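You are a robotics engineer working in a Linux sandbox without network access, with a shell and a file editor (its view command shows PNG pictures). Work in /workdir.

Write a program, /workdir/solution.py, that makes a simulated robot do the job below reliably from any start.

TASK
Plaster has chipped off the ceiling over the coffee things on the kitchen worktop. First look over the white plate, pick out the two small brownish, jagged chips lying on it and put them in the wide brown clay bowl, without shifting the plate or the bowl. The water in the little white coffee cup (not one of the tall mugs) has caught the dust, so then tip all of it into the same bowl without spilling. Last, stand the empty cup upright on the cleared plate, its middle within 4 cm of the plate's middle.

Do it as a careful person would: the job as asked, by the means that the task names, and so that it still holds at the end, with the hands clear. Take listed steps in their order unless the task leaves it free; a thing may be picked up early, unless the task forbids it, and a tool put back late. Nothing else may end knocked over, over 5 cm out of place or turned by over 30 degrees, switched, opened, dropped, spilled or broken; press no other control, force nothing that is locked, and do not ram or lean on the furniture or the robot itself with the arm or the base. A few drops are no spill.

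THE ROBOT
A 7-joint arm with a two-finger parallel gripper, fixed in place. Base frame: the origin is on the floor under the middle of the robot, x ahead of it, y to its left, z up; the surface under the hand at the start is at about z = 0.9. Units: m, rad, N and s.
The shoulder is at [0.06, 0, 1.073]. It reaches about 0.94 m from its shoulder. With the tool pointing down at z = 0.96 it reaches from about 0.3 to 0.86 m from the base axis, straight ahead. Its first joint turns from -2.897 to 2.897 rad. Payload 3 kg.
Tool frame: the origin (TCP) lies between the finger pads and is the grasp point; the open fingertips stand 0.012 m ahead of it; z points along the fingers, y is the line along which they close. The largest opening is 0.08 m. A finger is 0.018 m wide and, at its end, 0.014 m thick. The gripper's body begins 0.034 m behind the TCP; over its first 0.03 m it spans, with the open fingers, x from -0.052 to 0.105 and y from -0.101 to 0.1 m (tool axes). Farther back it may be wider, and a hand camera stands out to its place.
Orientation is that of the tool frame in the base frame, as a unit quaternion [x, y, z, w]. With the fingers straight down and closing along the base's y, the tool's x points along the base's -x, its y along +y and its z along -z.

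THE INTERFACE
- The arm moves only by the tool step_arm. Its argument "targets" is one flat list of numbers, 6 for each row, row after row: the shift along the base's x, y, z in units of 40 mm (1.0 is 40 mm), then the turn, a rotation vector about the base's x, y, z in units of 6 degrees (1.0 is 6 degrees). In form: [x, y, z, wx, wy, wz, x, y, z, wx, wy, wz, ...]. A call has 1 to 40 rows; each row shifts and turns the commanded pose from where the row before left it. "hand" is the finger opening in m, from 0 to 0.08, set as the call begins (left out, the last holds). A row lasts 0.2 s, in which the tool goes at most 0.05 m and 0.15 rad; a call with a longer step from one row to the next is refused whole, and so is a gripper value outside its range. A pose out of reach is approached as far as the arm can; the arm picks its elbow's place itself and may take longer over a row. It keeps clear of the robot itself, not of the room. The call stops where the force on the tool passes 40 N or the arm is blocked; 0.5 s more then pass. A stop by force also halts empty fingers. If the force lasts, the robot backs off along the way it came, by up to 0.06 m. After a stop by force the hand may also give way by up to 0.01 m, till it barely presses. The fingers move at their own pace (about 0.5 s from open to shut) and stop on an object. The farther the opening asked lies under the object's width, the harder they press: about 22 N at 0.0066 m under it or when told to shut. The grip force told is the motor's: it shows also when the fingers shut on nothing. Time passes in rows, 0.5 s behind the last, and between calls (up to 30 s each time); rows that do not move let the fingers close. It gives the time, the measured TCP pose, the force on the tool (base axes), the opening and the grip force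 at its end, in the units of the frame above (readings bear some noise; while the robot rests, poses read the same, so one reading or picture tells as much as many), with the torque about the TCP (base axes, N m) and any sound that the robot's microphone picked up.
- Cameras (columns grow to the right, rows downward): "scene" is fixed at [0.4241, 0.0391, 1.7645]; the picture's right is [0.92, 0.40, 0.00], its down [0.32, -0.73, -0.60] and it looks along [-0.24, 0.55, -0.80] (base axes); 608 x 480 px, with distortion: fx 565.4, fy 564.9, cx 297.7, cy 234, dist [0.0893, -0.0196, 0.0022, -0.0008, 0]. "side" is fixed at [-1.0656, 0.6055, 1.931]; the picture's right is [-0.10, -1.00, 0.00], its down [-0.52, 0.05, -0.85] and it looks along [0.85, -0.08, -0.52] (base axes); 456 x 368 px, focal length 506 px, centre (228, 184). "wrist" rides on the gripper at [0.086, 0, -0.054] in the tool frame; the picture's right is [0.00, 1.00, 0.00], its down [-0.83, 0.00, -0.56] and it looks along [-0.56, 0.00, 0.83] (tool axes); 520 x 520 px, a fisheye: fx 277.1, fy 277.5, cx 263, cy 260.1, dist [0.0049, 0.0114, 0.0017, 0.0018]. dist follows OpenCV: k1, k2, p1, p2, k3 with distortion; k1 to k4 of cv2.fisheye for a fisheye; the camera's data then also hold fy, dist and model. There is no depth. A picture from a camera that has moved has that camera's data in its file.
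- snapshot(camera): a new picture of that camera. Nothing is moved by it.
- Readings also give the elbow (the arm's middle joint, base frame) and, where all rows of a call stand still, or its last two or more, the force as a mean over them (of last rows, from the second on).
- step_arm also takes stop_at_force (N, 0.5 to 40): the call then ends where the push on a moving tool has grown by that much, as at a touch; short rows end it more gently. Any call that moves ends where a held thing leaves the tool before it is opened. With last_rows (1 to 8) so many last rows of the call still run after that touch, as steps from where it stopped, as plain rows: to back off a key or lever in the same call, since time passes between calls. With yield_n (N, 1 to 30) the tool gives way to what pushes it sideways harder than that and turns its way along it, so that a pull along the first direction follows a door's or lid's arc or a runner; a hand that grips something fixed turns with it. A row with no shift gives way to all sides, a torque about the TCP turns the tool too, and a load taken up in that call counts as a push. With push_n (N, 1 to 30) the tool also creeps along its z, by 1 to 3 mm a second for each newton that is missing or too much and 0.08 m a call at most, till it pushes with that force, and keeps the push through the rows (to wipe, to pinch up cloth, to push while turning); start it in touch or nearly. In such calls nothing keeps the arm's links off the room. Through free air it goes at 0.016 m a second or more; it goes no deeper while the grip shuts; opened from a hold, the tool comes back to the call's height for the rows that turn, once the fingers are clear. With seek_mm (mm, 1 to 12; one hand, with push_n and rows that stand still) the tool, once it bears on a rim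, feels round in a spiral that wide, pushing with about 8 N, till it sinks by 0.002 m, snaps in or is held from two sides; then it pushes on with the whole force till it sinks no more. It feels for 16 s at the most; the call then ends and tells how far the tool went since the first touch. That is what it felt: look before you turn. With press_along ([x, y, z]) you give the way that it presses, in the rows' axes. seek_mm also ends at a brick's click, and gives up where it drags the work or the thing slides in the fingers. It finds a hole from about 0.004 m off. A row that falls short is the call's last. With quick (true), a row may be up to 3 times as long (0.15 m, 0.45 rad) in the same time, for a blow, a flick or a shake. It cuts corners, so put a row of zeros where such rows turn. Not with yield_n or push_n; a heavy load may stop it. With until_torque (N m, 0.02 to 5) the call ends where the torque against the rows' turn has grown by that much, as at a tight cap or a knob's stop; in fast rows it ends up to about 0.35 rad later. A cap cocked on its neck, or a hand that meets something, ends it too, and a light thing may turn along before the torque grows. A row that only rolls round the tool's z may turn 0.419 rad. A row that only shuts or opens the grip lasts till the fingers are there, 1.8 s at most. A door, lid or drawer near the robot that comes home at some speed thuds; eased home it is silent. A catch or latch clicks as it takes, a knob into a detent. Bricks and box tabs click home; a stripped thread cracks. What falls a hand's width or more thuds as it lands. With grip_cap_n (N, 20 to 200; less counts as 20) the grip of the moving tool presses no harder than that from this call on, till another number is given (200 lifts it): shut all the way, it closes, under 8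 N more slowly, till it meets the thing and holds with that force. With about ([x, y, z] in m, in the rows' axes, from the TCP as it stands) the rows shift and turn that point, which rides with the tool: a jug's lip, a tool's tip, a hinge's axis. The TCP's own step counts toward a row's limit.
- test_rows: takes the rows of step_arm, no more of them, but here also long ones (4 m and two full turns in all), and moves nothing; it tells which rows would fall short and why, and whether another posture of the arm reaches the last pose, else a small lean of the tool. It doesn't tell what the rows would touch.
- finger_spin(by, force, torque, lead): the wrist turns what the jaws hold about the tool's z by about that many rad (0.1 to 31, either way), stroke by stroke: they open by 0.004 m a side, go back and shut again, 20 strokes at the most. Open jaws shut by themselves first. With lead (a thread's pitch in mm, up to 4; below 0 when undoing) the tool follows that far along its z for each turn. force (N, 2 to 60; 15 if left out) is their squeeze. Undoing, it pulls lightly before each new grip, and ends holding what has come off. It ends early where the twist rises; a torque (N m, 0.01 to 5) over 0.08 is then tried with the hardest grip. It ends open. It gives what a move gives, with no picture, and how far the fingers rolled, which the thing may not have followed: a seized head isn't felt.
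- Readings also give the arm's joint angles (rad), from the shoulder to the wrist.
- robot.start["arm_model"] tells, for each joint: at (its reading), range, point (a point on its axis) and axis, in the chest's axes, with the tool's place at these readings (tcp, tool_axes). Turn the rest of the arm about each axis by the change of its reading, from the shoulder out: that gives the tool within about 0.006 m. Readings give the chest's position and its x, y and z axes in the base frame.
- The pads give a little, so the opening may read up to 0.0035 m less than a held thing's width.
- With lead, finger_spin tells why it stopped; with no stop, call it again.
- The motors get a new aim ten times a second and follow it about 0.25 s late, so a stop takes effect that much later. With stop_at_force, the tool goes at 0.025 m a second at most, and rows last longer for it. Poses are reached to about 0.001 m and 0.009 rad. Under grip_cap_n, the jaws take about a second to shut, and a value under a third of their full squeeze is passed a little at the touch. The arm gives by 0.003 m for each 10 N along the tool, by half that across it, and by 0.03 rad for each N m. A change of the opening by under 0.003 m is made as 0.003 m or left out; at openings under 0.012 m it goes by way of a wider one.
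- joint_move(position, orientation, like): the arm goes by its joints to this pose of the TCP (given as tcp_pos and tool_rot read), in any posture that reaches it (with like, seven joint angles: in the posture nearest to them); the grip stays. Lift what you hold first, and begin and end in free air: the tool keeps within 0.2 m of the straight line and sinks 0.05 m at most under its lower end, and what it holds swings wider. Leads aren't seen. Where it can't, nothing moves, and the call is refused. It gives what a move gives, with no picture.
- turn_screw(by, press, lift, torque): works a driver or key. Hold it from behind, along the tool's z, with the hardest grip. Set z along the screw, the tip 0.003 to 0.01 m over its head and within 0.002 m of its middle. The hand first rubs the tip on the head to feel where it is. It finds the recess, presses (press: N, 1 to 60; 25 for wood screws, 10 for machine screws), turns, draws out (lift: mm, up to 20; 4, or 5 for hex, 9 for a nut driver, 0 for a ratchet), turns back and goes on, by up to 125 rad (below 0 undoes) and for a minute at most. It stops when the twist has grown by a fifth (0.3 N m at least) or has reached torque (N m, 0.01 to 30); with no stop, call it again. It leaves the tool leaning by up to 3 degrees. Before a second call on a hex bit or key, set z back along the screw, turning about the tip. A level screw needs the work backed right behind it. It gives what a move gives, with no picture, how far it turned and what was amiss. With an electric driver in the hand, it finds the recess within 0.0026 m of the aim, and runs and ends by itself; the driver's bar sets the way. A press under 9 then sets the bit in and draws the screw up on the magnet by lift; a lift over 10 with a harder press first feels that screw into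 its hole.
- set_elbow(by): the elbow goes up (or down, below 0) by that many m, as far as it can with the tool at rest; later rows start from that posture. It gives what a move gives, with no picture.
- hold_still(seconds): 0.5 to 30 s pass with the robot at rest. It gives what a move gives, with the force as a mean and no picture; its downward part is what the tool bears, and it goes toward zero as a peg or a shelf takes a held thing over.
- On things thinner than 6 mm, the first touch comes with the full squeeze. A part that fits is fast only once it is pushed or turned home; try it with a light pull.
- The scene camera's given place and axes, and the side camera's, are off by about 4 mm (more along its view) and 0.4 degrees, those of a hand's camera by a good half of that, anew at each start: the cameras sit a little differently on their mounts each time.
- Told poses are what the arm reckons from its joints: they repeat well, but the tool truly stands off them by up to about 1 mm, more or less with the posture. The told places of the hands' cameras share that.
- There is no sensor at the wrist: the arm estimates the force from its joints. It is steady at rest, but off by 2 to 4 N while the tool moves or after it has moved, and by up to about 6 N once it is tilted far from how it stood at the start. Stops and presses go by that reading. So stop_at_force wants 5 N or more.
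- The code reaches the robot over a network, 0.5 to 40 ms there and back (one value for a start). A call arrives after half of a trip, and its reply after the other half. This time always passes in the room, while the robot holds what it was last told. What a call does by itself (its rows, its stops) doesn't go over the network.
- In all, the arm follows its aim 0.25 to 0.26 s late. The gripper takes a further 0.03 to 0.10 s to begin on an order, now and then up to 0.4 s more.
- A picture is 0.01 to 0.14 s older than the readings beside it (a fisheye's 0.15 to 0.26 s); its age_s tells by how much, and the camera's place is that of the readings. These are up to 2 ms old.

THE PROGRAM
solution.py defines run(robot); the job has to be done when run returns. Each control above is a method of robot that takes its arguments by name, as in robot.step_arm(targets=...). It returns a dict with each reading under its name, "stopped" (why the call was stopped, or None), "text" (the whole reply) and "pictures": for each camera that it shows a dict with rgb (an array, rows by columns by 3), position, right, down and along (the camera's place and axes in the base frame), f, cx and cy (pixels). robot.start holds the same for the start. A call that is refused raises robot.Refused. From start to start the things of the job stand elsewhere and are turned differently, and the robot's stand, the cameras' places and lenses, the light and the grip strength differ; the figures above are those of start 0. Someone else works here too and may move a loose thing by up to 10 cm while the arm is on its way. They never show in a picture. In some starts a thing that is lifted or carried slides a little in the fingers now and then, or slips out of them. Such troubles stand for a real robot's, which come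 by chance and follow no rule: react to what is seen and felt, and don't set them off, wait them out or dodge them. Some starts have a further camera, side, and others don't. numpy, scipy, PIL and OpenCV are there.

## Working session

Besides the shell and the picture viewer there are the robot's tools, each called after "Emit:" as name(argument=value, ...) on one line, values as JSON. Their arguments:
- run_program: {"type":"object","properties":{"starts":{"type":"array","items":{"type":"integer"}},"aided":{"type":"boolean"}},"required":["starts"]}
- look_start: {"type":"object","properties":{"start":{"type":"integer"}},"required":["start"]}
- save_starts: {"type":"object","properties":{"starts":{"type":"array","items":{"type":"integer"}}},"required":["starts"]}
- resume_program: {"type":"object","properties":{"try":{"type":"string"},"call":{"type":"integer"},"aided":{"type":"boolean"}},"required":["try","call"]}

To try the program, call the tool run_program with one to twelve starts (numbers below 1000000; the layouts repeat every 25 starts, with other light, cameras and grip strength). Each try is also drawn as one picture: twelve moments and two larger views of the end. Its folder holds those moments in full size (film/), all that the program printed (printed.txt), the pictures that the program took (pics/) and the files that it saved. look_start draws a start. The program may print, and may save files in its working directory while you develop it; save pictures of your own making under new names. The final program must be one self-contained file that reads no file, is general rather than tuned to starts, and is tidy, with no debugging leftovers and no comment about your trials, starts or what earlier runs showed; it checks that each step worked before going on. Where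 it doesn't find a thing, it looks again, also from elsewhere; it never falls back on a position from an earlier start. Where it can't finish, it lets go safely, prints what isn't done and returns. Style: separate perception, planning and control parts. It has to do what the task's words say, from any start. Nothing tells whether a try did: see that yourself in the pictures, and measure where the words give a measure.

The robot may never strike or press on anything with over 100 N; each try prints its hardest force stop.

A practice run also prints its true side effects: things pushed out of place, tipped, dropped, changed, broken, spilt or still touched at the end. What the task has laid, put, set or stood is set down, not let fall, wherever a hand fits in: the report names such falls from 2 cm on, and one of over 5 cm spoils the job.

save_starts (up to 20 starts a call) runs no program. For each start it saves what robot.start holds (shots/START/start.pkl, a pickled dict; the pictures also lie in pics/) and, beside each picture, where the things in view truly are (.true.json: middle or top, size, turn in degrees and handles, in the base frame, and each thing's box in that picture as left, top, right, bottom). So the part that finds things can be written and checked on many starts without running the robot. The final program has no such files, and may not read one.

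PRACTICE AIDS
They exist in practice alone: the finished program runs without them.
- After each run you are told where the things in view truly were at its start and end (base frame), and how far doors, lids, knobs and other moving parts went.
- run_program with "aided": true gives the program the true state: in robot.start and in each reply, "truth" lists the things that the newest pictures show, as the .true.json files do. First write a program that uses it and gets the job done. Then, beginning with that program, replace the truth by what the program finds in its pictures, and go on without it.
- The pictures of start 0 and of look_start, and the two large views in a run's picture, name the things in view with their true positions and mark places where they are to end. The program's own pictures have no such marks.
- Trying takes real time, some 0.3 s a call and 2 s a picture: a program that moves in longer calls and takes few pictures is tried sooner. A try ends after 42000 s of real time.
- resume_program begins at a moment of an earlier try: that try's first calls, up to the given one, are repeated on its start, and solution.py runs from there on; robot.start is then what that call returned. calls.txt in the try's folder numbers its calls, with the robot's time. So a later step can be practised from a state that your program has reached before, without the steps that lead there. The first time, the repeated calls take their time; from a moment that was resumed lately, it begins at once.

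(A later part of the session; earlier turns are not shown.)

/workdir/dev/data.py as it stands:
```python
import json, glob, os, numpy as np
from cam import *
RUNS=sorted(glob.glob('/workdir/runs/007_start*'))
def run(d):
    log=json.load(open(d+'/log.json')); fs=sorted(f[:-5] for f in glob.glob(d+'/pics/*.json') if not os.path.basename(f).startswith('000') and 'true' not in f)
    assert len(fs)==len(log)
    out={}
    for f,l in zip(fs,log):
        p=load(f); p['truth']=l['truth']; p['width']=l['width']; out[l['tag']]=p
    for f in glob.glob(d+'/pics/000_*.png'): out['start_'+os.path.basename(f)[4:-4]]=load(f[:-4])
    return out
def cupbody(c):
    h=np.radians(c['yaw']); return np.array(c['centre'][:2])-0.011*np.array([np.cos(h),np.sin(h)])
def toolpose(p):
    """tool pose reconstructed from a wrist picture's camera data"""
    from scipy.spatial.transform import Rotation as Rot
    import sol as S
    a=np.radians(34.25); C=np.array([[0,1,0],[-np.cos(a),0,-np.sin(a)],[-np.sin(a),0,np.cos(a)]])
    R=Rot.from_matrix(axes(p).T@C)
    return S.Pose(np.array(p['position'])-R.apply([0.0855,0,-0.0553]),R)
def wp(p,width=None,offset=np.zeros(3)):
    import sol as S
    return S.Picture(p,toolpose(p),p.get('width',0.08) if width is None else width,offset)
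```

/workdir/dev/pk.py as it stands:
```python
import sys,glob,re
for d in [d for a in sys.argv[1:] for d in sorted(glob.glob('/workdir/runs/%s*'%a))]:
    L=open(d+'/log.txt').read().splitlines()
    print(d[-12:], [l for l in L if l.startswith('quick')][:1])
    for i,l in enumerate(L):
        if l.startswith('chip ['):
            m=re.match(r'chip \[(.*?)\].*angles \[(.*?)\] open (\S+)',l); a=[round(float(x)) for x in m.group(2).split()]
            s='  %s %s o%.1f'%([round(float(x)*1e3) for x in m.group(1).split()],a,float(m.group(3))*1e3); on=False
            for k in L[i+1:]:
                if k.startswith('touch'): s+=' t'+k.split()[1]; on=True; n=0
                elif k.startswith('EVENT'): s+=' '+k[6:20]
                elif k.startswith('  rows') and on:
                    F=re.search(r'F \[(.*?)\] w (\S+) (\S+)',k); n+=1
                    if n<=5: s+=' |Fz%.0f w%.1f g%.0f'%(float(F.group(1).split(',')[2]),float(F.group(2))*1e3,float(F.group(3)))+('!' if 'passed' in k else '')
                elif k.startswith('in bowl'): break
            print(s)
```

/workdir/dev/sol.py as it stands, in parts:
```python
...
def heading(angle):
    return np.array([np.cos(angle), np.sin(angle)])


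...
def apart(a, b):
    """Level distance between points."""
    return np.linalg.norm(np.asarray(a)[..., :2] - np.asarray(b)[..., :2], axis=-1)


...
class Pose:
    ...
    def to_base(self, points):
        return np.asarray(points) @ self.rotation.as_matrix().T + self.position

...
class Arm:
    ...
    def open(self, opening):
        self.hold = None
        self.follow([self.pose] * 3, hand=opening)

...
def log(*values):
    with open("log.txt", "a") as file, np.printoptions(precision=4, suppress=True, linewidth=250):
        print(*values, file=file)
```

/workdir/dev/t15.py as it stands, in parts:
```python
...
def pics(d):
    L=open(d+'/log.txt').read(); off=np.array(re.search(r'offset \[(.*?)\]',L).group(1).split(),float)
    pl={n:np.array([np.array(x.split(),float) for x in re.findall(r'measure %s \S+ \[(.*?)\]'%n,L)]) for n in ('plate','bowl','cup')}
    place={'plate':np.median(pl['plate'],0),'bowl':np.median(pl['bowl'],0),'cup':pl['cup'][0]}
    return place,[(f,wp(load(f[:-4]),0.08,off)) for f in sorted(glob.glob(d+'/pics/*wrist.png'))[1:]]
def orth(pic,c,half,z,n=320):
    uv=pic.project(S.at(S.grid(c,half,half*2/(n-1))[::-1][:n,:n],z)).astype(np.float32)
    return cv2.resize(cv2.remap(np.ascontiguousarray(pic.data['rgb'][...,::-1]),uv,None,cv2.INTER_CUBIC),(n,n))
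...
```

```bash
cd /workdir; cat src/e_job.py src/f_debug.py
```

```text
# ------------------------------------------------------------------- the job

CHIP_FORCE, CUP_FORCE = 20, 30      # N; plaster crumbles in a hard grip


def first(plans, trouble):
    if not plans:
        raise Trouble(trouble)
    return plans[0]


class Job:
    def __init__(self, robot):
        self.arm = Arm(robot)
        self.layout = Layout()
        self.fixed_cameras = [name for name in robot.start["pictures"] if name != "wrist"]
        self.plain = None           # the plate's white in the hand camera
        self.cup_lean = None        # of the hand against the cup, while it has it
        self.pours = 0

    # Getting about and looking

    @property
    def has_cup(self):
        return self.arm.hold is not None and self.cup_lean is not None

    def travel(self, goal, **options):
        """Straight up out of the crockery, or down below the wall cupboards, and only then across."""
        self.arm.rise(goal.position[2])
        if self.arm.pose.position[2] > TRAVEL + 0.02:
            self.arm.move(Pose(at(self.arm.pose.position, TRAVEL), self.arm.pose.rotation), gently=self.has_cup)
        for waypoint in plan_route(self.arm.pose, goal, self.layout):
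            self.arm.move(waypoint, gently=self.has_cup, **options)

    def get_ready(self):
        """From whatever posture the arm is in to a lookout."""
        lookout = plan_lookouts(self.arm.pose.position)[0]
        if not self.arm.swing(lookout) and self.arm.can_follow(plan_round_mast()):
            log('EVENT round the mast')
            for pose in plan_round_mast():
                self.arm.move(pose, gently=True)
            self.arm.move(lookout, gently=True)
            self.arm.swing(lookout)

    def stand_back(self, pose):
        """Out from under the wall cupboards, and only then up to a lookout."""
        self.arm.rise()
        if apart(self.arm.pose.position, SHOULDER) > apart(pose.position, SHOULDER) + 0.01:
            self.arm.move(Pose(at(pose.position, self.arm.pose.position[2]), self.arm.pose.rotation), gently=True)
        self.arm.move(pose, gently=True)

    def lookouts(self):
        """Pictures from ever more places: the fixed cameras, then the hand camera from high up."""
        for camera in self.fixed_cameras:
            yield self.arm.picture(camera)
        yield self.arm.picture()
        for pose in plan_lookouts(self.arm.pose.position, self.cup_lean if self.has_cup else 0.3):
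            self.stand_back(pose)
            yield self.arm.picture()
            yield self.arm.picture(self.fixed_cameras[0])

    def search(self, vessel, refuted=()):
        """Note the rough place of a vessel: anywhere in reach, but not on other things or where it wasn't."""
        for picture in self.lookouts():
            for score, place in spot([picture], vessel, SHOULDER, 0.85):
                new = all(apart(place, wrong) > 0.02 for wrong in (*refuted, *self.layout.others))
                if score > vessel.far_score and 0.3 < apart(place, SHOULDER) < 0.9 and new:
                    log('search', vessel.name, score, place)
                    self.layout.place[vessel.name] = place
                    return place
        raise Trouble(f"the {vessel.name} is nowhere to be seen")

    def sight(self, picture, vessel):
        """Note the exact place of a vessel from a close picture; tells whether it shows."""
        rim = measure(picture, self.layout.standing(vessel), self.layout.place[vessel.name])
        if rim is not None:
            self.layout.place[vessel.name] = rim[0]
        return rim is not None

    def still_there(self, vessel, tolerance, place):
        return self.sight(self.arm.picture(), vessel) and apart(self.layout.place[vessel.name], place) < tolerance

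    def look_at(self, vessel, ahead, **options):
        """Bring the hand over a vessel until a picture shows it there; gives that picture."""
        missed = []
        for _ in range(6):
            aim = self.layout.place[vessel.name]
            leans = (self.cup_lean,) if self.has_cup else ANY_LEAN
            poses = plan_over(aim, TRAVEL, self.arm.pose, self.layout.others, ahead, leans)
            self.travel(first(poses, f"the {vessel.name} is out of reach"), **options)
            picture = self.arm.picture()
            if not self.sight(picture, vessel):
                self.search(vessel, refuted=missed)
                missed.append(aim)
            elif apart(self.layout.place[vessel.name], aim) < 0.025:
                return picture
        raise Trouble(f"the {vessel.name} doesn't show from close by")

    def survey(self):
        """Find the vessels, map what else stands around, and calibrate the hand camera on the plate."""
        self.get_ready()
        views = []
        for pose in plan_survey(self.search(PLATE)):
            self.arm.move(pose)
            views.append(self.arm.picture())
        for vessel in (PLATE, BOWL, CUP):
            self.search(vessel)
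        self.layout.add_others(standing_things(views[-1], views[:-1], self.layout.place["plate"]))
        for _ in range(3):
            pair = []
            for pose in plan_plate_views(self.layout.place["plate"]):
                self.arm.move(pose)
                pair.append(self.arm.picture())
            offset = camera_offset(pair, self.layout.place["plate"])
            if offset is not None:
                log('offset', offset)
                self.sight(pair[1], PLATE)
                self.plain = plate_colour(pair[1], self.layout.place["plate"])
                self.arm.camera_offset = offset
                return
            self.search(PLATE)
        raise Trouble("the plate doesn't show from close by")

    # The chips

    def chips_on_plate(self):
        picture = self.look_at(PLATE, 0.03)
        return find_chips(picture, self.plain, self.layout.place["plate"], PLATE_RADIUS, WELL_FLOOR)

    def chips_in_bowl(self):
        picture = self.look_at(BOWL, 0.015)
        return find_chips(picture, self.plain, self.layout.place["bowl"], 0.07, BOWL_FLOOR)

    def chips_on_worktop(self, centre, radius, least_wood):
        picture = self.arm.picture()
        return [chip for chip in find_chips(picture, self.plain, centre, radius, WORKTOP)
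                if wood_around(picture, self.plain, chip.centre) > least_wood
                and apart(self.layout.others, chip.centre).min(initial=1.0) > 0.03]

    def stray_chips(self):
        """A chip that has come to lie on the worktop; it has to show again from right above."""
        for view in plan_sweep(self.layout):
            self.travel(view, hand=FULL_OPENING)
            for chip in self.chips_on_worktop(view.position, 0.22, 0.55):
                for pose in plan_over(chip.centre, TRAVEL, self.arm.pose, self.layout.others, 0.04)[:1]:
                    self.travel(pose)
                    chips = self.chips_on_worktop(chip.centre, 0.01, 0.4)
                    log('EVENT stray', chip.centre, [c.centre for c in chips])
                    if chips:
                        return chips
        return []

    def pick_chip(self, chip, margin):
        """Pinch a chip with the fingertips on the ground beside it; tells whether it is held."""
        grasp, opening = first(plan_chip_grasps(chip, margin, self.arm.pose, self.layout), "a chip lies out of reach")
        log('chip', chip.centre, 'twist', np.degrees(twist(grasp)), 'angles', np.degrees(hand_angles(grasp)), 'open', opening, 'z', grasp.position[2], 'gap', clearance(grasp, self.layout.obstacles()))
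        self.travel(overhead(grasp), hand=opening)
        self.arm.move(grasp.shifted(0.04 * UP))
        if not find_chips(self.arm.picture(), self.plain, chip.centre, 0.005, float(self.layout.ground(chip.centre))):
            log('EVENT chip not seen again')
            return False
        height = self.arm.lower(grasp, overshoot=0.004)
        log('touch', round(height * 1000, 1))
        if height < 0.002 and self.arm.pinch(CHIP_FORCE, 0.001):
            self.arm.rise(CARRY)
            return True
        log('EVENT chip missed')
        self.arm.open(opening)
        return False

    def lay_chip(self, lying):
        """Lower the held chip into the bowl as far as the hand fits, and let go."""
        for _ in range(4):
            bowl = self.layout.place["bowl"]
            goal = first(plan_release(lying, self.arm.pose, self.layout), "the bowl is out of reach")
            log('release', goal.position, np.degrees(hand_angles(goal)))
            self.travel(overhead(goal, CARRY))
            if self.still_there(BOWL, 0.01, bowl) and self.arm.lower(goal, creep=0.016) < 0.016:
                self.arm.open(0.03)
                return
            log('EVENT release put off')
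            lying = self.chips_in_bowl()
        raise Trouble("the hand doesn't get into the bowl")

    def clear_plate(self):
        """Move chips until the plate is bare and the bowl has them all."""
        self.arm.try_jaws(CHIP_FORCE)
        misses = laid = 0
        for _ in range(14):
            lying, chips = self.chips_in_bowl(), self.chips_on_plate()
            log('in bowl', len(lying), 'on plate', [c.centre for c in chips])
            if not chips and len(lying) < CHIPS:
                chips = self.stray_chips()
            if not chips:
                # Two chips that touch show as one.
                if len(lying) >= CHIPS or lying and laid >= CHIPS:
                    return
                raise Trouble("a chip is nowhere to be seen")
            try:
                if self.pick_chip(chips[misses // 2 % len(chips)], 0.012 + 0.003 * (misses % 3)):
                    self.lay_chip(lying)
                    misses, laid = 0, laid + 1
                else:
                    misses += 1
            except Slipped:
                log('EVENT chip slipped', self.arm.pose.position)
        raise Trouble("a chip can't be picked up")

    # The cup

    def pick_cup(self, picture):
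        """Grip the cup that the picture shows and lift it; tells whether it is held."""
        handle = find_handle(picture, self.layout.place["cup"], self.layout.standing(CUP).rim)
        grasp = first(plan_cup_grasps(handle, self.arm.pose, self.layout), "the cup is out of reach")
        log('handle', np.degrees(handle), 'grasp', np.degrees(hand_angles(grasp)), 'twist', np.degrees(twist(grasp)), 'gap', clearance(grasp, self.layout.obstacles(without=(CUP,))))
        self.travel(overhead(grasp))
        self.arm.move(grasp.shifted(0.05 * UP))
        if not self.still_there(CUP, 0.005, grasp.position):
            log('EVENT cup not there')
            return False
        if self.arm.lower(grasp) < 0.004 and self.arm.grip(CUP_FORCE, 0.05):
            self.cup_lean = hand_angles(self.arm.pose)[1]
            self.arm.rise()
            return True
        log('EVENT cup missed')
        self.arm.open(FULL_OPENING)
        return False

    def pour(self, fussy):
        """Tip the held cup out over the bowl. If fussy, give up on a grip that has slid; tells whether it poured."""
        for _ in range(4):
            paths = plan_pours(self.cup_lean, self.layout)
            bowl = self.layout.place["bowl"]
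            if fussy and self.arm.has_slid:
                log('EVENT cup slid')
                return False
            self.travel(overhead(first(paths, "the bowl is out of reach")[0]))
            if not self.still_there(BOWL, 0.012, bowl):
                log('EVENT bowl not there')
                self.look_at(BOWL, 0.03)
                continue
            path = first([path for path in paths if self.arm.can_follow(path)], "the arm can't tip the cup over the bowl")
            log('pour twist', np.degrees(twist(path[0])), [p is path for p in paths].index(True), min(clearance(p, self.layout.obstacles(without=(CUP, BOWL))) for p in path))
            self.travel(overhead(path[0]))
            self.arm.move(path[0], gently=True)
            if fussy and self.arm.has_slid:
                log('EVENT cup slid')
                return False
            if self.arm.tip(path, seconds=3):
                self.pours += 1
                return True
            log('EVENT pour put off')
        raise Trouble("the arm can't tip the cup over the bowl")

    def set_down(self, goal):
        """Feel the held thing down at the goal, though it may hang lower by now, and let go."""
        height = self.arm.lower(goal, overshoot=0.012, creep=0.028)
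        log('set down', round(height * 1000, 1))
        self.arm.open(FULL_OPENING if self.has_cup else 0.03)

    def put_back(self):
        grasp = self.arm.hold.grasp
        self.travel(overhead(grasp))
        self.set_down(grasp)

    def stand_cup(self):
        """Set the held cup down in the middle of the plate."""
        for _ in range(4):
            self.look_at(PLATE, 0.04)
            poses = plan_over(self.layout.place["plate"], WELL_FLOOR + CUP_HEIGHT - GRIP_DEPTH, self.arm.pose,
                              self.layout.obstacles(without=(CUP,)), leans=(self.cup_lean,))
            goal = first(poses, "the plate is out of reach")
            self.travel(overhead(goal))
            self.arm.move(goal.shifted(0.05 * UP), gently=True)
            if self.still_there(PLATE, 0.012, goal.position):
                self.layout.place["cup"] = goal.position[:2]
                self.set_down(goal)
                return
            log('EVENT plate not there')
        raise Trouble("the plate doesn't stay in place")

    def empty_cup(self):
        """Handle the cup until it is seen standing empty on the plate."""
        for attempt in range(8):
            self.cup_lean = None
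            picture = self.look_at(CUP, 0.05, hand=FULL_OPENING)
            cup = self.layout.place["cup"]
            wet = shows_water(picture, cup, self.layout.standing(CUP).rim) or self.pours == 0
            log('water', wet, 'off plate', apart(cup, self.layout.place["plate"]))
            if not wet and apart(cup, self.layout.place["plate"]) < 0.025:
                return
            if wet and self.pours >= 3:
                raise Trouble("the cup still seems to hold water")
            try:
                if not self.pick_cup(picture):
                    continue
                if not wet or self.pour(fussy=attempt < 4):
                    self.stand_cup()
                else:
                    self.put_back()
            except Slipped:
                print("The cup slipped out of the fingers" + (", and water may be spilt." if wet else "."))
                log('EVENT cup slipped')
                self.layout.place["cup"] = self.arm.pose.position[:2]
                self.arm.open(FULL_OPENING)
        raise Trouble("the cup doesn't come to stand empty on the plate")

    # Finishing

    def withdraw(self):
        """Put back what is still held, and take the hand away."""
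        if self.arm.hold:
            self.put_back()
        self.stand_back(plan_lookouts(self.arm.pose.position)[0])


def run(robot):
    job = Job(robot)
    steps = [(job.survey, "looking over the worktop"),
             (job.clear_plate, "putting the chips in the bowl"),
             (job.empty_cup, "emptying the cup and standing it on the plate")]
    try:
        while steps:
            steps[0][0]()
            steps.pop(0)
    except (Trouble, robot.Refused) as trouble:
        print(f"Stopped: {trouble}. Not done: {', '.join(name for _, name in steps)}.")
    log('bowl', not steps and job.look_at(BOWL, 0.015) and '')
    try:
        job.withdraw()
    except (Trouble, robot.Refused) as trouble:
        print(f"The hand isn't clear: {trouble}.")


def log(*values):
    with open("log.txt", "a") as file, np.printoptions(precision=4, suppress=True, linewidth=250):
        print(*values, file=file)
```

```bash
cd /workdir; python3 dev/pk.py 057; ls runs/057_start611 runs/057_start611/pics | head -80; cat dev/crops.py dev/t15.py | head -80
```

```text
057_start601 ['quick False 2.5']
  [131, 558] [378, 0, 0] o23.8 t0.8 |Fz-1 w14.6 g18 |Fz0 w14.6 g18 |Fz-1 w14.6 g17 |Fz-1 w14.6 g18 |Fz-1 w29.8 g0
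  [194, 600] [362, -1, 1] o21.7 t-0.2 |Fz11 w5.0 g21 |Fz-1 w3.1 g26 |Fz-0 w3.1 g25 |Fz-3 w3.1 g25 |Fz-3 w3.1 g25
057_start602 ['quick False 3.299999999999997']
  [232, 509] [201, 0, 0] o24.0 t0.5 |Fz-2 w14.8 g18 |Fz-1 w14.8 g18 |Fz-0 w14.8 g18 |Fz1 w14.4 g18 |Fz1 w29.6 g0
  [294, 548] [192, 0, 0] o21.9 t0.6 |Fz-1 w4.6 g18 |Fz-3 w4.6 g19 |Fz-2 w4.6 g20 |Fz-0 w4.6 g19 |Fz-0 w30.4 g0
057_start603 ['quick False 3.6999999999999993']
  [231, 510] [201, 0, 0] o24.4 t-0.2 |Fz1 w14.7 g18 |Fz-2 w14.7 g17 |Fz-1 w14.7 g18 |Fz1 w14.7 g17 |Fz2 w29.7 g0
  [294, 550] [197, 0, 0] o22.3 t-0.2 |Fz1 w5.1 g22 |Fz-1 w5.1 g21 |Fz-1 w4.8 g21 |Fz2 w4.8 g21 |Fz0 w29.9 g0
057_start605 ['quick False 3.200000000000003']
  [233, 508] [376, 0, 0] o24.2 t1.3 |Fz-0 w14.8 g18 |Fz-1 w14.8 g18 |Fz-1 w14.8 g18 |Fz1 w14.8 g18 |Fz1 w29.5 g0
  [296, 549] [362, -1, 0] o22.3 t1.0 |Fz9 w4.3 g18 |Fz-2 w4.3 g18 |Fz-2 w4.3 g18 |Fz-1 w4.3 g18 |Fz-1 w4.3 g18
057_start606 ['quick False 3.6999999999999957']
  [131, 559] [198, 0, 0] o23.6 t0.9 |Fz-3 w14.9 g18 |Fz-2 w14.9 g18 |Fz-1 w14.9 g18 |Fz-1 w14.9 g18 |Fz-1 w29.8 g0
  [193, 599] [197, 0, 0] o21.7 t0.2 |Fz1 w3.4 g33 |Fz-1 w3.7 g20 |Fz-0 w3.7 g20 |Fz0 w3.7 g19 |Fz0 w29.8 g0
057_start609 ['quick False 2.700000000000003']
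  [183, 559] [198, 0, 0] o24.0 t0.3 |Fz-1 w14.6 g18 |Fz-1 w14.6 g18 |Fz-1 w14.6 g18 |Fz-0 w14.6 g18 |Fz-1 w29.6 g0
  [245, 600] [198, 0, 0] o21.6 t0.4 |Fz2 w4.8 g25 |Fz-1 w4.8 g25 |Fz0 w4.8 g25 |Fz0 w4.8 g25 |Fz0 w29.9 g0
057_start610 ['quick True 1.1000000000000014']
  [232, 508] [196, 0, 0] o24.2 t0.2 |Fz1 w20.2 g0 |Fz1 w16.3 g0 |Fz1 w14.7 g20 |Fz1 w14.7 g20 |Fz-2 w14.7 g20
  [294, 549] [202, 0, 0] o22.3 t-0.2 |Fz1 w18.6 g0 |Fz0 w15.6 g0 |Fz0 w14.3 g6 |Fz0 w13.7 g22 |Fz0 w13.7 g22
057_start611 ['quick False 2.6999999999999993']
  [232, 558] [198, 0, 0] o23.5 t0.9 |Fz1 w14.6 g18 |Fz1 w0.0 g0 chip slipped [ |Fz0 w0.0 g18 |Fz1 w0.0 g19 |Fz0 w0.0 g19
  [221, 547] [209, -6, 1] o23.7 t1.1 |Fz8 w11.5 g18 |Fz1 w0.0 g13 chip slipped [ |Fz0 w0.0 g13 |Fz1 w0.0 g12 |Fz2 w0.0 g13
  [224, 538] [178, -3, 4] o24.0 t1.2 |Fz8 w11.2 g15 |Fz1 w0.0 g9 chip slipped [ |Fz1 w0.0 g8 |Fz0 w0.0 g8 |Fz1 w0.0 g9
  [214, 530] [314, -1, -7] o24.8 t1.4 |Fz11 w0.0 g7 chip missed |Fz1 w24.9 g0 |Fz2 w24.9 g0 |Fz0 w24.9 g0 |Fz0 w24.9 g0
  [217, 532] [334, 1, -6] o27.6 t1.6 |Fz7 w0.0 g1 chip missed |Fz4 w28.0 g0 |Fz1 w28.0 g0 |Fz2 w28.0 g0 |Fz-1 w28.0 g0
  [291, 598] [179, 1, -1] o28.2 t0.4 |Fz9 w4.5 g26 |Fz1 w4.5 g26 |Fz0 w4.5 g26 |Fz2 w4.5 g27 |Fz2 w30.5 g0
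  [233, 551] [338, 1, -3] o23.6 t1.4 |Fz9 w0.0 g4 chip missed |Fz1 w24.1 g0 |Fz0 w24.1 g0 |Fz3 w24.1 g0 |Fz2 w24.1 g0
  [238, 549] [332, 0, -3] o27.4 t1.5 |Fz5 w11.8 g20 |Fz1 w0.0 g15 chip slipped [ |Fz1 w0.0 g15 |Fz2 w0.0 g14 |Fz1 w0.0 g15
  [238, 544] [302, -3, -4] o27.9 t1.3 |Fz1 w0.0 g2! chip missed |Fz1 w28.0 g0 |Fz0 w28.0 g0 |Fz2 w28.0 g0 |Fz0 w28.0 g0
  [250, 538] [271, -6, -1] o30.1 t1.3 |Fz10 w0.0 g14 chip missed |Fz1 w30.0 g0 |Fz2 w30.0 g0 |Fz1 w30.0 g0 |Fz1 w30.0 g0
  [253, 535] [270, -8, 0] o24.0 t1.3 |Fz6 w0.0 g20 chip missed |Fz0 w24.1 g0 |Fz1 w24.1 g0 |Fz1 w24.1 g0 |Fz2 w24.1 g0
  [256, 533] [280, -8, -1] o26.8 t1.3 |Fz6 w13.4 g16 |Fz2 w0.0 g0 chip slipped [ |Fz1 w0.0 g0 |Fz0 w0.0 g0 |Fz2 w0.0 g0
  [254, 536] [290, -5, -3] o26.9 t1.5 |Fz9 w0.0 g7 chip missed |Fz1 w26.9 g0 |Fz1 w26.9 g0 |Fz1 w26.9 g0 |Fz1 w26.9 g0
  [256, 533] [305, -4, -5] o30.1 t0.7 |Fz3 w0.0 g17! chip missed |Fz0 w30.0 g0 |Fz1 w30.0 g0 |Fz2 w30.0 g0 |Fz0 w30.0 g0
057_start612 ['quick False 3.900000000000002']
  [182, 509] [197, 0, 0] o23.8 t0.6 |Fz-0 w14.5 g19 |Fz1 w14.5 g19 |Fz-0 w14.5 g19 |Fz0 w14.5 g19 |Fz0 w29.7 g0
  [244, 550] [197, 0, 0] o21.9 t0.8 |Fz6 w5.0 g20 |Fz0 w5.0 g20 |Fz-1 w5.0 g20 |Fz1 w5.0 g20 |Fz1 w30.0 g0
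057_start613 ['quick False 2.8999999999999986']
  [184, 459] [200, 0, 0] o23.9 t0.3 |Fz1 w14.8 g17 |Fz-0 w14.8 g18 |Fz2 w14.8 g17 |Fz0 w14.8 g17 |Fz-1 w14.8 g16
  [245, 499] [200, 0, 0] o21.2 t0.6 |Fz6 w4.2 g19 |Fz-0 w4.2 g18 |Fz0 w4.2 g18 |Fz2 w4.2 g19 |Fz2 w30.2 g0
057_start616 ['quick False 2.6999999999999993']
  [184, 559] [372, 0, 0] o23.1 t1.0 |Fz2 w14.8 g18 |Fz-1 w14.8 g18 |Fz-0 w14.8 g18 |Fz2 w14.8 g18 |Fz2 w29.7 g0
  [246, 600] [193, 0, 0] o21.8 t0.8 |Fz2 w13.2 g18 |Fz-0 w13.2 g17 |Fz1 w13.2 g17 |Fz2 w13.2 g17 |Fz2 w30.2 g0
057_start624 ['quick False 3.1000000000000014']
  [632, 214] [331, 0, 0] o23.1 t0.5 |Fz3 w4.5 g17 |Fz-0 w4.5 g16 |Fz0 w4.5 g17 |Fz0 w4.5 g17 |Fz0 w30.6 g0
  [560, 230] [335, 0, 0] o23.9 t0.8 |Fz1 w14.7 g16 |Fz-0 w14.7 g17 |Fz1 w14.7 g17 |Fz0 w14.7 g17 |Fz0 w29.7 g0
runs/057_start611:
calls.txt
film
film.png
log.txt
pics
printed.txt
solution.py

runs/057_start611/pics:
000_scene.json
000_scene.png
000_side.json
000_side.png
000_wrist.json
000_wrist.png
002_scene.json
002_scene.png
004_wrist.json
004_wrist.png
006_wrist.json
006_wrist.png
008_wrist.json
008_wrist.png
011_wrist.json
011_wrist.png
013_wrist.json
013_wrist.png
014_scene.json
014_scene.png
015_scene.json
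015_scene.png
016_scene.json
016_scene.png
019_wrist.json
019_wrist.png
022_wrist.json
022_wrist.png
028_wrist.json
028_wrist.png
030_wrist.json
030_wrist.png
034_wrist.json
034_wrist.png
042_wrist.json
042_wrist.png
045_wrist.json
045_wrist.png
048_wrist.json
048_wrist.png
056_wrist.json
056_wrist.png
059_wrist.json
059_wrist.png
062_wrist.json
062_wrist.png
070_wrist.json
070_wrist.png
073_wrist.json
073_wrist.png
077_wrist.json
077_wrist.png
085_wrist.json
085_wrist.png
087_wrist.json
087_wrist.png
091_wrist.json
091_wrist.png
098_wrist.json
098_wrist.png
101_wrist.json
101_wrist.png
105_wrist.json
105_wrist.png
111_wrist.json
111_wrist.png
117_wrist.json
117_wrist.png
119_wrist.json
119_wrist.png
import sys,glob,cv2,numpy as np
import sol as S
from cam import *
from data import wp
d,plate=sys.argv[1],np.array(eval(sys.argv[2])); a,b=int(sys.argv[3]),int(sys.argv[4]); ims=[]
for f in sorted(glob.glob('../runs/'+d+'/pics/*wrist.png'))[a:b]:
    p=load(f[:-4]); g=S.grid(plate,0.06,0.0004); px=wp(p).project(S.at(g,0.911)).astype(np.float32)
    im=cv2.remap(p['rgb'],px,None,cv2.INTER_CUBIC)[::-1].copy(); cv2.putText(im,f.split('/')[-1][:3]+' z%.3f'%wp(p).tool.position[2],(5,15),0,.5,(255,0,0),1); ims.append(im)
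while len(ims)%4: ims.append(np.zeros_like(ims[0]))
cv2.imwrite('../v/a.png',np.vstack([np.hstack(ims[i:i+4]) for i in range(0,len(ims),4)])[...,::-1])
import sys,glob,re,numpy as np,cv2
sys.path.insert(0,'.')
import sol as S
from data import *
S.log=lambda *a:None
def pics(d):
    L=open(d+'/log.txt').read(); off=np.array(re.search(r'offset \[(.*?)\]',L).group(1).split(),float)
    pl={n:np.array([np.array(x.split(),float) for x in re.findall(r'measure %s \S+ \[(.*?)\]'%n,L)]) for n in ('plate','bowl','cup')}
    place={'plate':np.median(pl['plate'],0),'bowl':np.median(pl['bowl'],0),'cup':pl['cup'][0]}
    return place,[(f,wp(load(f[:-4]),0.08,off)) for f in sorted(glob.glob(d+'/pics/*wrist.png'))[1:]]
def orth(pic,c,half,z,n=320):
    uv=pic.project(S.at(S.grid(c,half,half*2/(n-1))[::-1][:n,:n],z)).astype(np.float32)
    return cv2.resize(cv2.remap(np.ascontiguousarray(pic.data['rgb'][...,::-1]),uv,None,cv2.INTER_CUBIC),(n,n))
if __name__=='__main__':
    ims=[]
    place,P=pics('../runs/044_start515')
    b=[(f,p) for f,p in P if abs(S.apart(p.tool.position,place['bowl'])-0.015)<0.005 and abs(p.tool.position[2]-1.03)<.003]
    print([f[-13:] for f,p in b]); ims.append(orth(b[2][1],place['bowl'],0.06,0.91))
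    for s in (515,517):
        place,P=pics('../runs/044_start%d'%s)
        c=[(f,p) for f,p in P if S.apart(p.tool.position,place['cup'])<0.06]
        print([(f[-13:],np.degrees(S.hand_angles(p.tool)).round()) for f,p in c])
        ims+= [orth(p,place['cup'],0.08,0.944) for f,p in c[-2:]]
    ims.append(ims[0]*0)
    cv2.imwrite('../v/a.png',np.vstack([np.hstack(ims[i:i+3]) for i in (0,3)]))
```

```bash
cd /workdir; grep -n "measure plate" runs/057_start611/log.txt | head -30; sed -n 1,200p runs/057_start611/log.txt | grep -n -v "^  rows" | head -60; sed -n 20,50p runs/057_start611/calls.txt | cut -c1-200
```

```text
13:measure plate 0.79 [0.2578 0.5769] 0.0974 1.0
14:measure plate 0.78 [0.2638 0.5827] 0.0974 1.0
16:measure plate 0.78 [0.2638 0.5827] 0.0974 1.0
24:measure plate 0.87 [0.2609 0.58  ] 0.0949 1.0
38:measure plate 0.87 [0.261  0.5803] 0.0953 1.0
52:measure plate 0.86 [0.2569 0.5767] 0.095 1.0
66:measure plate 0.85 [0.2483 0.5754] 0.0949 1.0
80:measure plate 0.86 [0.2475 0.5753] 0.0951 1.0
94:measure plate 0.86 [0.253  0.5855] 0.095 1.0
112:measure plate 0.87 [0.2565 0.588 ] 0.0949 1.0
126:measure plate 0.86 [0.2576 0.5881] 0.0949 1.0
140:measure plate 0.86 [0.2573 0.5886] 0.0949 1.0
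154:measure plate 0.87 [0.2575 0.5885] 0.095 1.0
168:measure plate 0.87 [0.2582 0.5891] 0.0951 1.0
182:measure plate 0.87 [0.2582 0.589 ] 0.0951 1.0
196:measure plate 0.87 [0.2578 0.589 ] 0.0951 1.0
210:measure plate 0.87 [0.2582 0.5892] 0.095 1.0
1:swing 2.8 [1.274, -0.623, 0.026, 2.344, 0.021, 1.119, -0.019] True None
2:search plate 0.83744305 [0.255 0.588]
8:search plate 0.83563435 [0.255 0.588]
9:search bowl 0.62096035 [0.488 0.58 ]
10:search cup 0.6155804 [0.066  0.4935]
13:measure plate 0.79 [0.2578 0.5769] 0.0974 1.0
14:measure plate 0.78 [0.2638 0.5827] 0.0974 1.0
15:offset [ 0.0005 -0.0036  0.0044]
16:measure plate 0.78 [0.2638 0.5827] 0.0974 1.0
19:quick False 2.6999999999999993
22:measure bowl 0.47 [0.487  0.5744] 0.0976 0.84
24:measure plate 0.87 [0.2609 0.58  ] 0.0949 1.0
25:in bowl 0 on plate [array([0.2325, 0.5583]), array([0.2942, 0.599 ])]
26:chip [0.2325 0.5583] twist 125.03399649827749 angles [197.8274  -0.008    0.0049] open 0.023547094442798407 z 0.9200067940517176 gap 0.02456314583616642
30:touch 0.9
33:EVENT chip slipped [0.2326 0.5577 1.0062]
36:measure bowl 0.44 [0.4872 0.5734] 0.0977 0.82
38:measure plate 0.87 [0.261  0.5803] 0.0953 1.0
39:in bowl 0 on plate [array([0.2206, 0.5467]), array([0.2945, 0.599 ])]
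40:chip [0.2206 0.5467] twist 135.03794681194134 angles [208.6282  -5.8992   0.9749] open 0.023731151308715226 z 0.9216274812598955 gap 0.026295930783487787
44:touch 1.1
47:EVENT chip slipped [0.2214 0.5477 0.949 ]
50:measure bowl 0.47 [0.4873 0.5727] 0.0978 0.82
52:measure plate 0.86 [0.2569 0.5767] 0.095 1.0
53:in bowl 0 on plate [array([0.224 , 0.5376]), array([0.2915, 0.5943])]
54:chip [0.224  0.5376] twist 105.02525201505193 angles [178.0364  -3.1763   3.9283] open 0.02401353680942759 z 0.9222601893432596 gap 0.025549572960131852
58:touch 1.2
61:EVENT chip slipped [0.2241 0.5392 0.9486]
64:measure bowl 0.43 [0.4872 0.5737] 0.0978 0.8
66:measure plate 0.85 [0.2483 0.5754] 0.0949 1.0
67:in bowl 0 on plate [array([0.2141, 0.5304]), array([0.2856, 0.5896])]
68:chip [0.2141 0.5304] twist 240.096780463096 angles [313.8047  -0.7816  -6.6405] open 0.024778250184379656 z 0.9228606721804837 gap 0.020650983061713632
72:touch 1.4
74:EVENT chip missed
78:measure bowl 0.36 [0.4897 0.572 ] 0.0975 0.74
80:measure plate 0.86 [0.2475 0.5753] 0.0951 1.0
81:in bowl 0 on plate [array([0.2172, 0.5322]), array([0.2859, 0.5893])]
82:chip [0.2172 0.5322] twist 260.0449499645482 angles [333.5483   0.7331  -5.5757] open 0.027611916526342532 z 0.922662262976405 gap 0.03963325050784315
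86:touch 1.6
88:EVENT chip missed
92:measure bowl 0.35 [0.4898 0.5726] 0.0978 0.72
94:measure plate 0.86 [0.253  0.5855] 0.095 1.0
95:in bowl 0 on plate [array([0.2284, 0.5481]), array([0.2913, 0.5981])]
96:chip [0.2913 0.5981] twist 109.99583601685647 angles [178.8583   0.9699  -0.5171] open 0.028245818807382306 z 0.9208278644464093 gap 0.036876933074416765
100:touch 0.4
103:release [0.4898 0.5726 0.931 ] [178.105  -0.     -0.   ]
105:measure bowl 0.37 [0.4869 0.5737] 0.0977 0.74
110:measure bowl 0.42 [0.4873 0.5738] 0.0979 0.83
112:measure plate 0.87 [0.2565 0.588 ] 0.0949 1.0
113:in bowl 1 on plate [array([0.2327, 0.5509])]
114:chip [0.2327 0.5509] twist 265.0221155496008 angles [337.598    0.5863  -2.6486] open 0.023551687401895834 z 0.9217070033430134 gap 0.04082004843121346
118:touch 1.4
120:EVENT chip missed
124:measure bowl 0.33 [0.4897 0.5727] 0.0977 0.74
126:measure plate 0.86 [0.2576 0.5881] 0.0949 1.0
127:in bowl 1 on plate [array([0.2381, 0.5488])]
128:chip [0.2381 0.5488] twist 260.0188747156613 angles [332.0257  -0.1188  -2.8701] open 0.027385572010644236 z 0.9218149462857665 gap 0.04123070548897609
132:touch 1.5
135:EVENT chip slipped [0.2379 0.5497 0.9445]
138:measure bowl 0.35 [0.49   0.5725] 0.0974 0.78
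20 31.3 s step_arm
21 34.0 s step_arm
22 35.5 s step_arm
23 38.0 s step_arm
24 38.1 s snapshot
25 40.5 s step_arm
26 40.5 s snapshot
27 42.2 s step_arm
28 43.8 s step_arm
29 43.8 s snapshot
30 47.9 s step_arm
31 50.0 s step_arm
32 52.3 s step_arm
33 53.6 s step_arm
34 56.4 s step_arm
35 56.4 s snapshot
36 58.9 s step_arm
37 59.0 s snapshot
38 60.7 s step_arm
39 62.2 s step_arm
40 62.3 s snapshot
41 66.5 s step_arm
42 68.6 s step_arm
43 69.5 s step_arm
44 71.7 s step_arm
45 74.6 s step_arm
46 74.6 s snapshot
47 77.2 s step_arm
48 77.2 s snapshot
49 79.8 s step_arm
50 81.3 s step_arm
```

```bash
cd /workdir/dev; cat > t22.py <<'E'
import sys,glob,re,cv2,numpy as np
from t15 import *
d='../runs/'+sys.argv[1]
place,P=pics(d)
L=open(d+'/log.txt').read()
ch=[np.array(x.split(),float) for x in re.findall(r'^chip \[(.*?)\]',L,re.M)]
an=[np.array(x.split(),float) for x in re.findall(r'angles \[(.*?)\] open',L)]
op=[float(x) for x in re.findall(r'\] open (\S+)',L)]
low=[(f,p) for f,p in P if 0.955<p.tool.position[2]<0.968 and S.apart(p.tool.position,place['plate'])<0.12]
ims=[]
for (f,p),c,a,o in zip(low,ch,an,op):
    im=orth(p,c,0.025,0.9115,250)
    y=np.radians(a[0]); ac=S.heading(y-np.pi/2); al=S.heading(y)
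    t=p.tool.to_base([0,0,0.012])[:2]
    for s in(-1,1):
        q=[(t+s*ac*o/2+k*al*0.009-c)/0.05*250 for k in(-1,1)]
        cv2.line(im,*[(int(125+v[0]),int(125-v[1])) for v in q],(0,0,255),1)
    cv2.putText(im,f[-13:-10],(5,15),0,.5,(255,0,0),1); ims.append(im)
while len(ims)%5: ims.append(ims[0]*0)
cv2.imwrite('../v/a.png',np.vstack([np.hstack(ims[i:i+5]) for i in range(0,len(ims),5)]))
E
python3 t22.py 057_start611
```

```text
Traceback (most recent call last):
  File "/workdir/dev/t22.py", line 4, in <module>
    place,P=pics(d)
            ~~~~^^^
  File "/workdir/dev/t15.py", line 9, in pics
    place={'plate':np.median(pl['plate'],0),'bowl':np.median(pl['bowl'],0),'cup':pl['cup'][0]}
                                                                                 ~~~~~~~~~^^^
IndexError: index 0 is out of bounds for axis 0 with size 0
```

View /workdir/v/a.png

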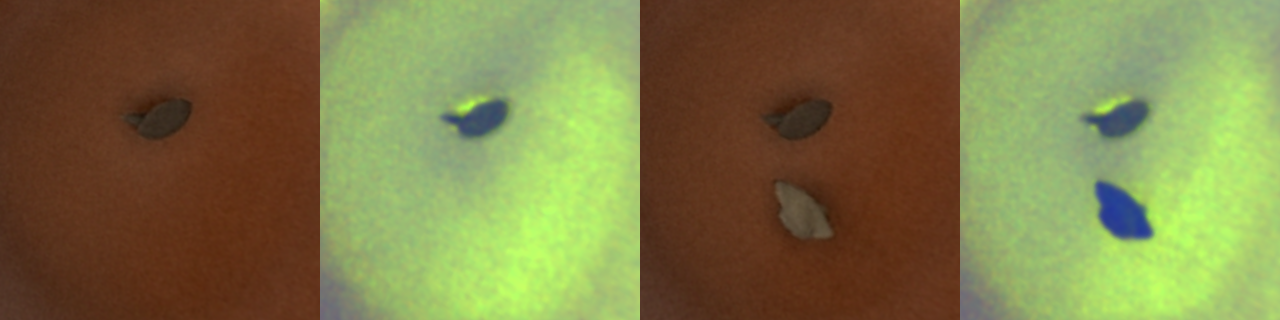

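```bash
cd /workdir/dev; sed -i "s/'cup':pl\['cup'\]\[0\]}/'cup':pl['cup'][0] if len(pl['cup']) else None}/" t15.py; python3 t22.py 057_start611
```

```text
(no output)
```

View /workdir/v/a.png

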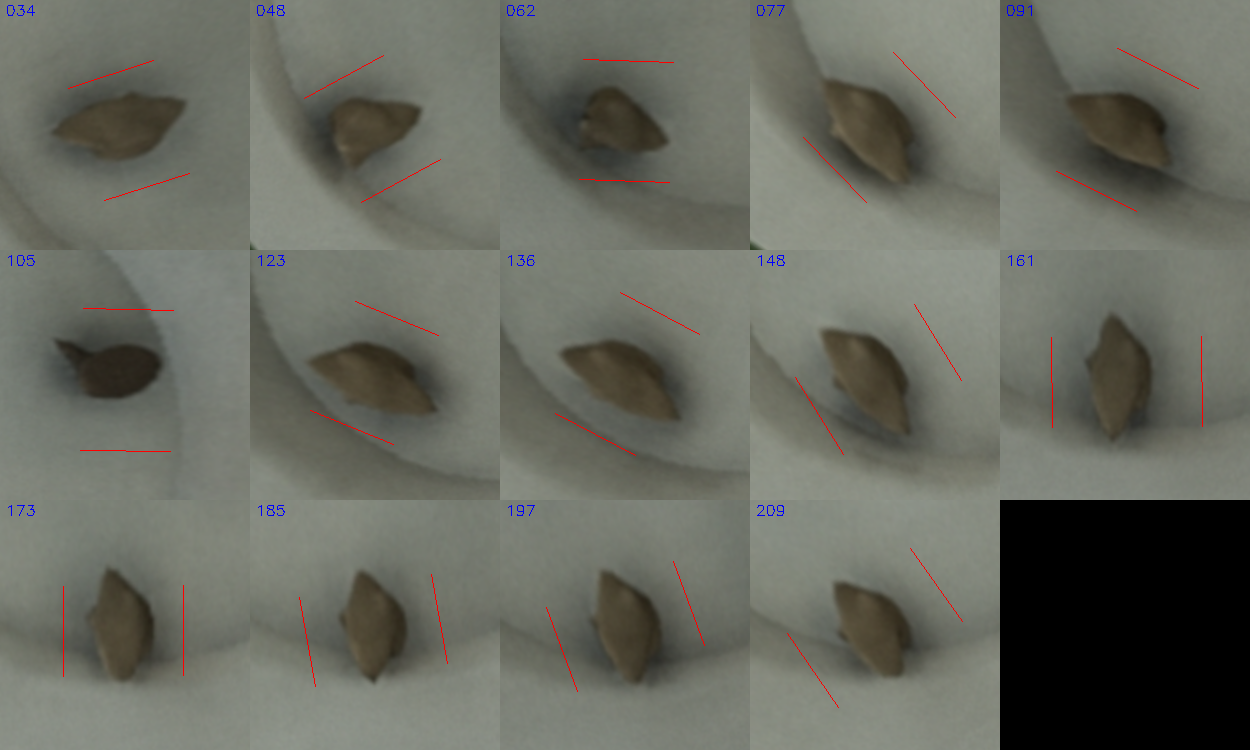

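```bash
cd /workdir; grep -c "chip slipped" runs/0{18,44,57}_start*/log.txt | grep -v ":0"; grep -c "cup slid\|cup slipped" runs/0{18,44,57}_start*/log.txt | grep -v ":0"; cat runs/057_start611/printed.txt | tail -5; cat dev/p_common.py dev/p13.py dev/build.sh; grep -n "" runs/057_start611/calls.txt | sed -n 110,126p; cat runs/057_start613/printed.txt
```

```text
runs/018_start402/log.txt:1
runs/018_start408/log.txt:1
runs/044_start523/log.txt:1
runs/057_start611/log.txt:5
runs/018_start404/log.txt:1
runs/018_start407/log.txt:1
runs/044_start518/log.txt:2
runs/044_start519/log.txt:1
runs/044_start521/log.txt:3
runs/057_start612/log.txt:1
Stopped: a chip can't be picked up. Not done: putting the chips in the bowl, emptying the cup and standing it on the plate.

def setup(robot):
    job = Job(robot); arm = job.arm
    job.search(PLATE); job.search(BOWL); job.search(CUP)
    arm.move(plan_survey(job.layout.place['plate'])[-1])
    pair = []
    for pose in plan_plate_views(job.layout.place["plate"]):
        arm.move(pose); pair.append(arm.picture())
    arm.camera_offset = camera_offset(pair, job.layout.place["plate"])
    job.sight(arm.picture(), PLATE)
    job.plain = plate_colour(pair[1], job.layout.place["plate"])
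    return job, arm

def note(*values):
    with open("note.txt", "a") as file, np.printoptions(precision=4, suppress=True, linewidth=250):
        print(*values, file=file)

def touch(arm, xy, yaw, opening, top=0.936):
    arm.follow([Pose(at(arm.pose.position, max(top, arm.pose.position[2])), arm.pose.rotation)])
    arm.move(hand_pose(at(xy, top), yaw), hand=opening)
    arm.follow([hand_pose(at(xy, z), yaw) for z in [0.932, *np.arange(0.928, 0.914, -0.001)]], stop_at_force=5)
    return arm.pose.position[2]

def long_axis(chip):
    a = np.radians(np.arange(0, 180, 5)); return a[np.argmin([np.ptp(chip.outline @ heading(x + np.pi / 2)) for x in a])]

def trials(robot, count, close, shift=0.0):
    job, arm = setup(robot); plate = job.layout.place['plate']; rng = np.random.default_rng(1)
    for trial in range(count):
        arm.travel(hand_pose(at(plate + [0.03, 0], TRAVEL), np.pi))
        pic = arm.picture()
        chips = sorted(find_chips(pic, job.plain, plate, 0.09, WELL_FLOOR), key=lambda c: pic.sample(at(c.centre, 0.91)[None, None])[LIGHT][0, 0])
        dark = trial % 3 != 2
        chip = chips[0] if dark else chips[-1]
        yaw = np.pi + wrap(2 * long_axis(chip)) / 2 + (0.25 if trial == 0 else 0)
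        width = np.ptp(chip.outline @ heading(yaw + np.pi / 2))
        centre = chip.centre + shift * heading(yaw)
        arm.move(hand_pose(at(centre, 0.935), yaw), hand=0.024)
        arm.lower(hand_pose(at(centre, 0.916), yaw), creep=0.009)
        z = arm.pose.position[2]
        out = close(arm, width)
        stop = arm.follow([arm.pose.shifted(0.004 * k * UP) for k in (1, 2, 3, 4, 5)] + [arm.pose.shifted(0.02 * UP)] * 3)
        note(trial, 'dark' if dark else 'tan', (chip.centre - plate) * 1000, round(np.degrees(yaw)), f'vis {width:.4f} z {z:.4f}', out, 'lifted', arm.opening, arm.reading['gripper_force'])
        if arm.opening > 0.002:
            back = plate + np.array([0.022, 0.012]) * (1 if dark else -1)
            arm.move(hand_pose(at(back, 0.94), np.pi)); arm.move(hand_pose(at(back, 0.926), np.pi))
        arm.open(0.024)

def why(arm):
    s = arm.reading['stopped'] or ''
    return 'F' if 'passed' in s else 'L' if 'left' in s else ''

def run(robot):
    arm = Arm(robot); rng = np.random.default_rng(); arm.quick_jaws = STAGED
    yaw = hand_angles(arm.pose)[0]; d = rng.normal(0, [0.0015, 0.0007, 0.06])
    g = hand_pose(at(np.array([0.2433, 0.549]) + d[0] * heading(yaw) + d[1] * heading(yaw + np.pi / 2), 0.92), yaw + d[2])
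    arm.move(g.shifted(0.03 * UP)); h = arm.lower(g, overshoot=0.004)
    arm.pinch(20, 0.001); a = (arm.opening, arm.reading['contact_force'][2])
    try: arm.rise(0.95)
    except Slipped: pass
    print(STAGED, (d * [1e3, 1e3, 57]).round(1), round(h * 1e3, 1), a, arm.opening)
cd /workdir; cat src/[a-z]_*.py > dev/sol.py
110:110 202.5 s snapshot
111:111 206.8 s step_arm
112:112 209.2 s step_arm
113:113 210.0 s step_arm
114:114 212.1 s step_arm
115:115 214.8 s step_arm
116:116 214.8 s snapshot
117:117 217.6 s step_arm
118:118 217.6 s snapshot
119:119 220.2 s step_arm
120:120 221.7 s step_arm
121:121 221.7 s snapshot
122:122 226.2 s step_arm
123:123 227.3 s step_arm
124:124 228.9 s step_arm
125:125 231.2 s step_arm
126:126 233.9 s step_arm
```

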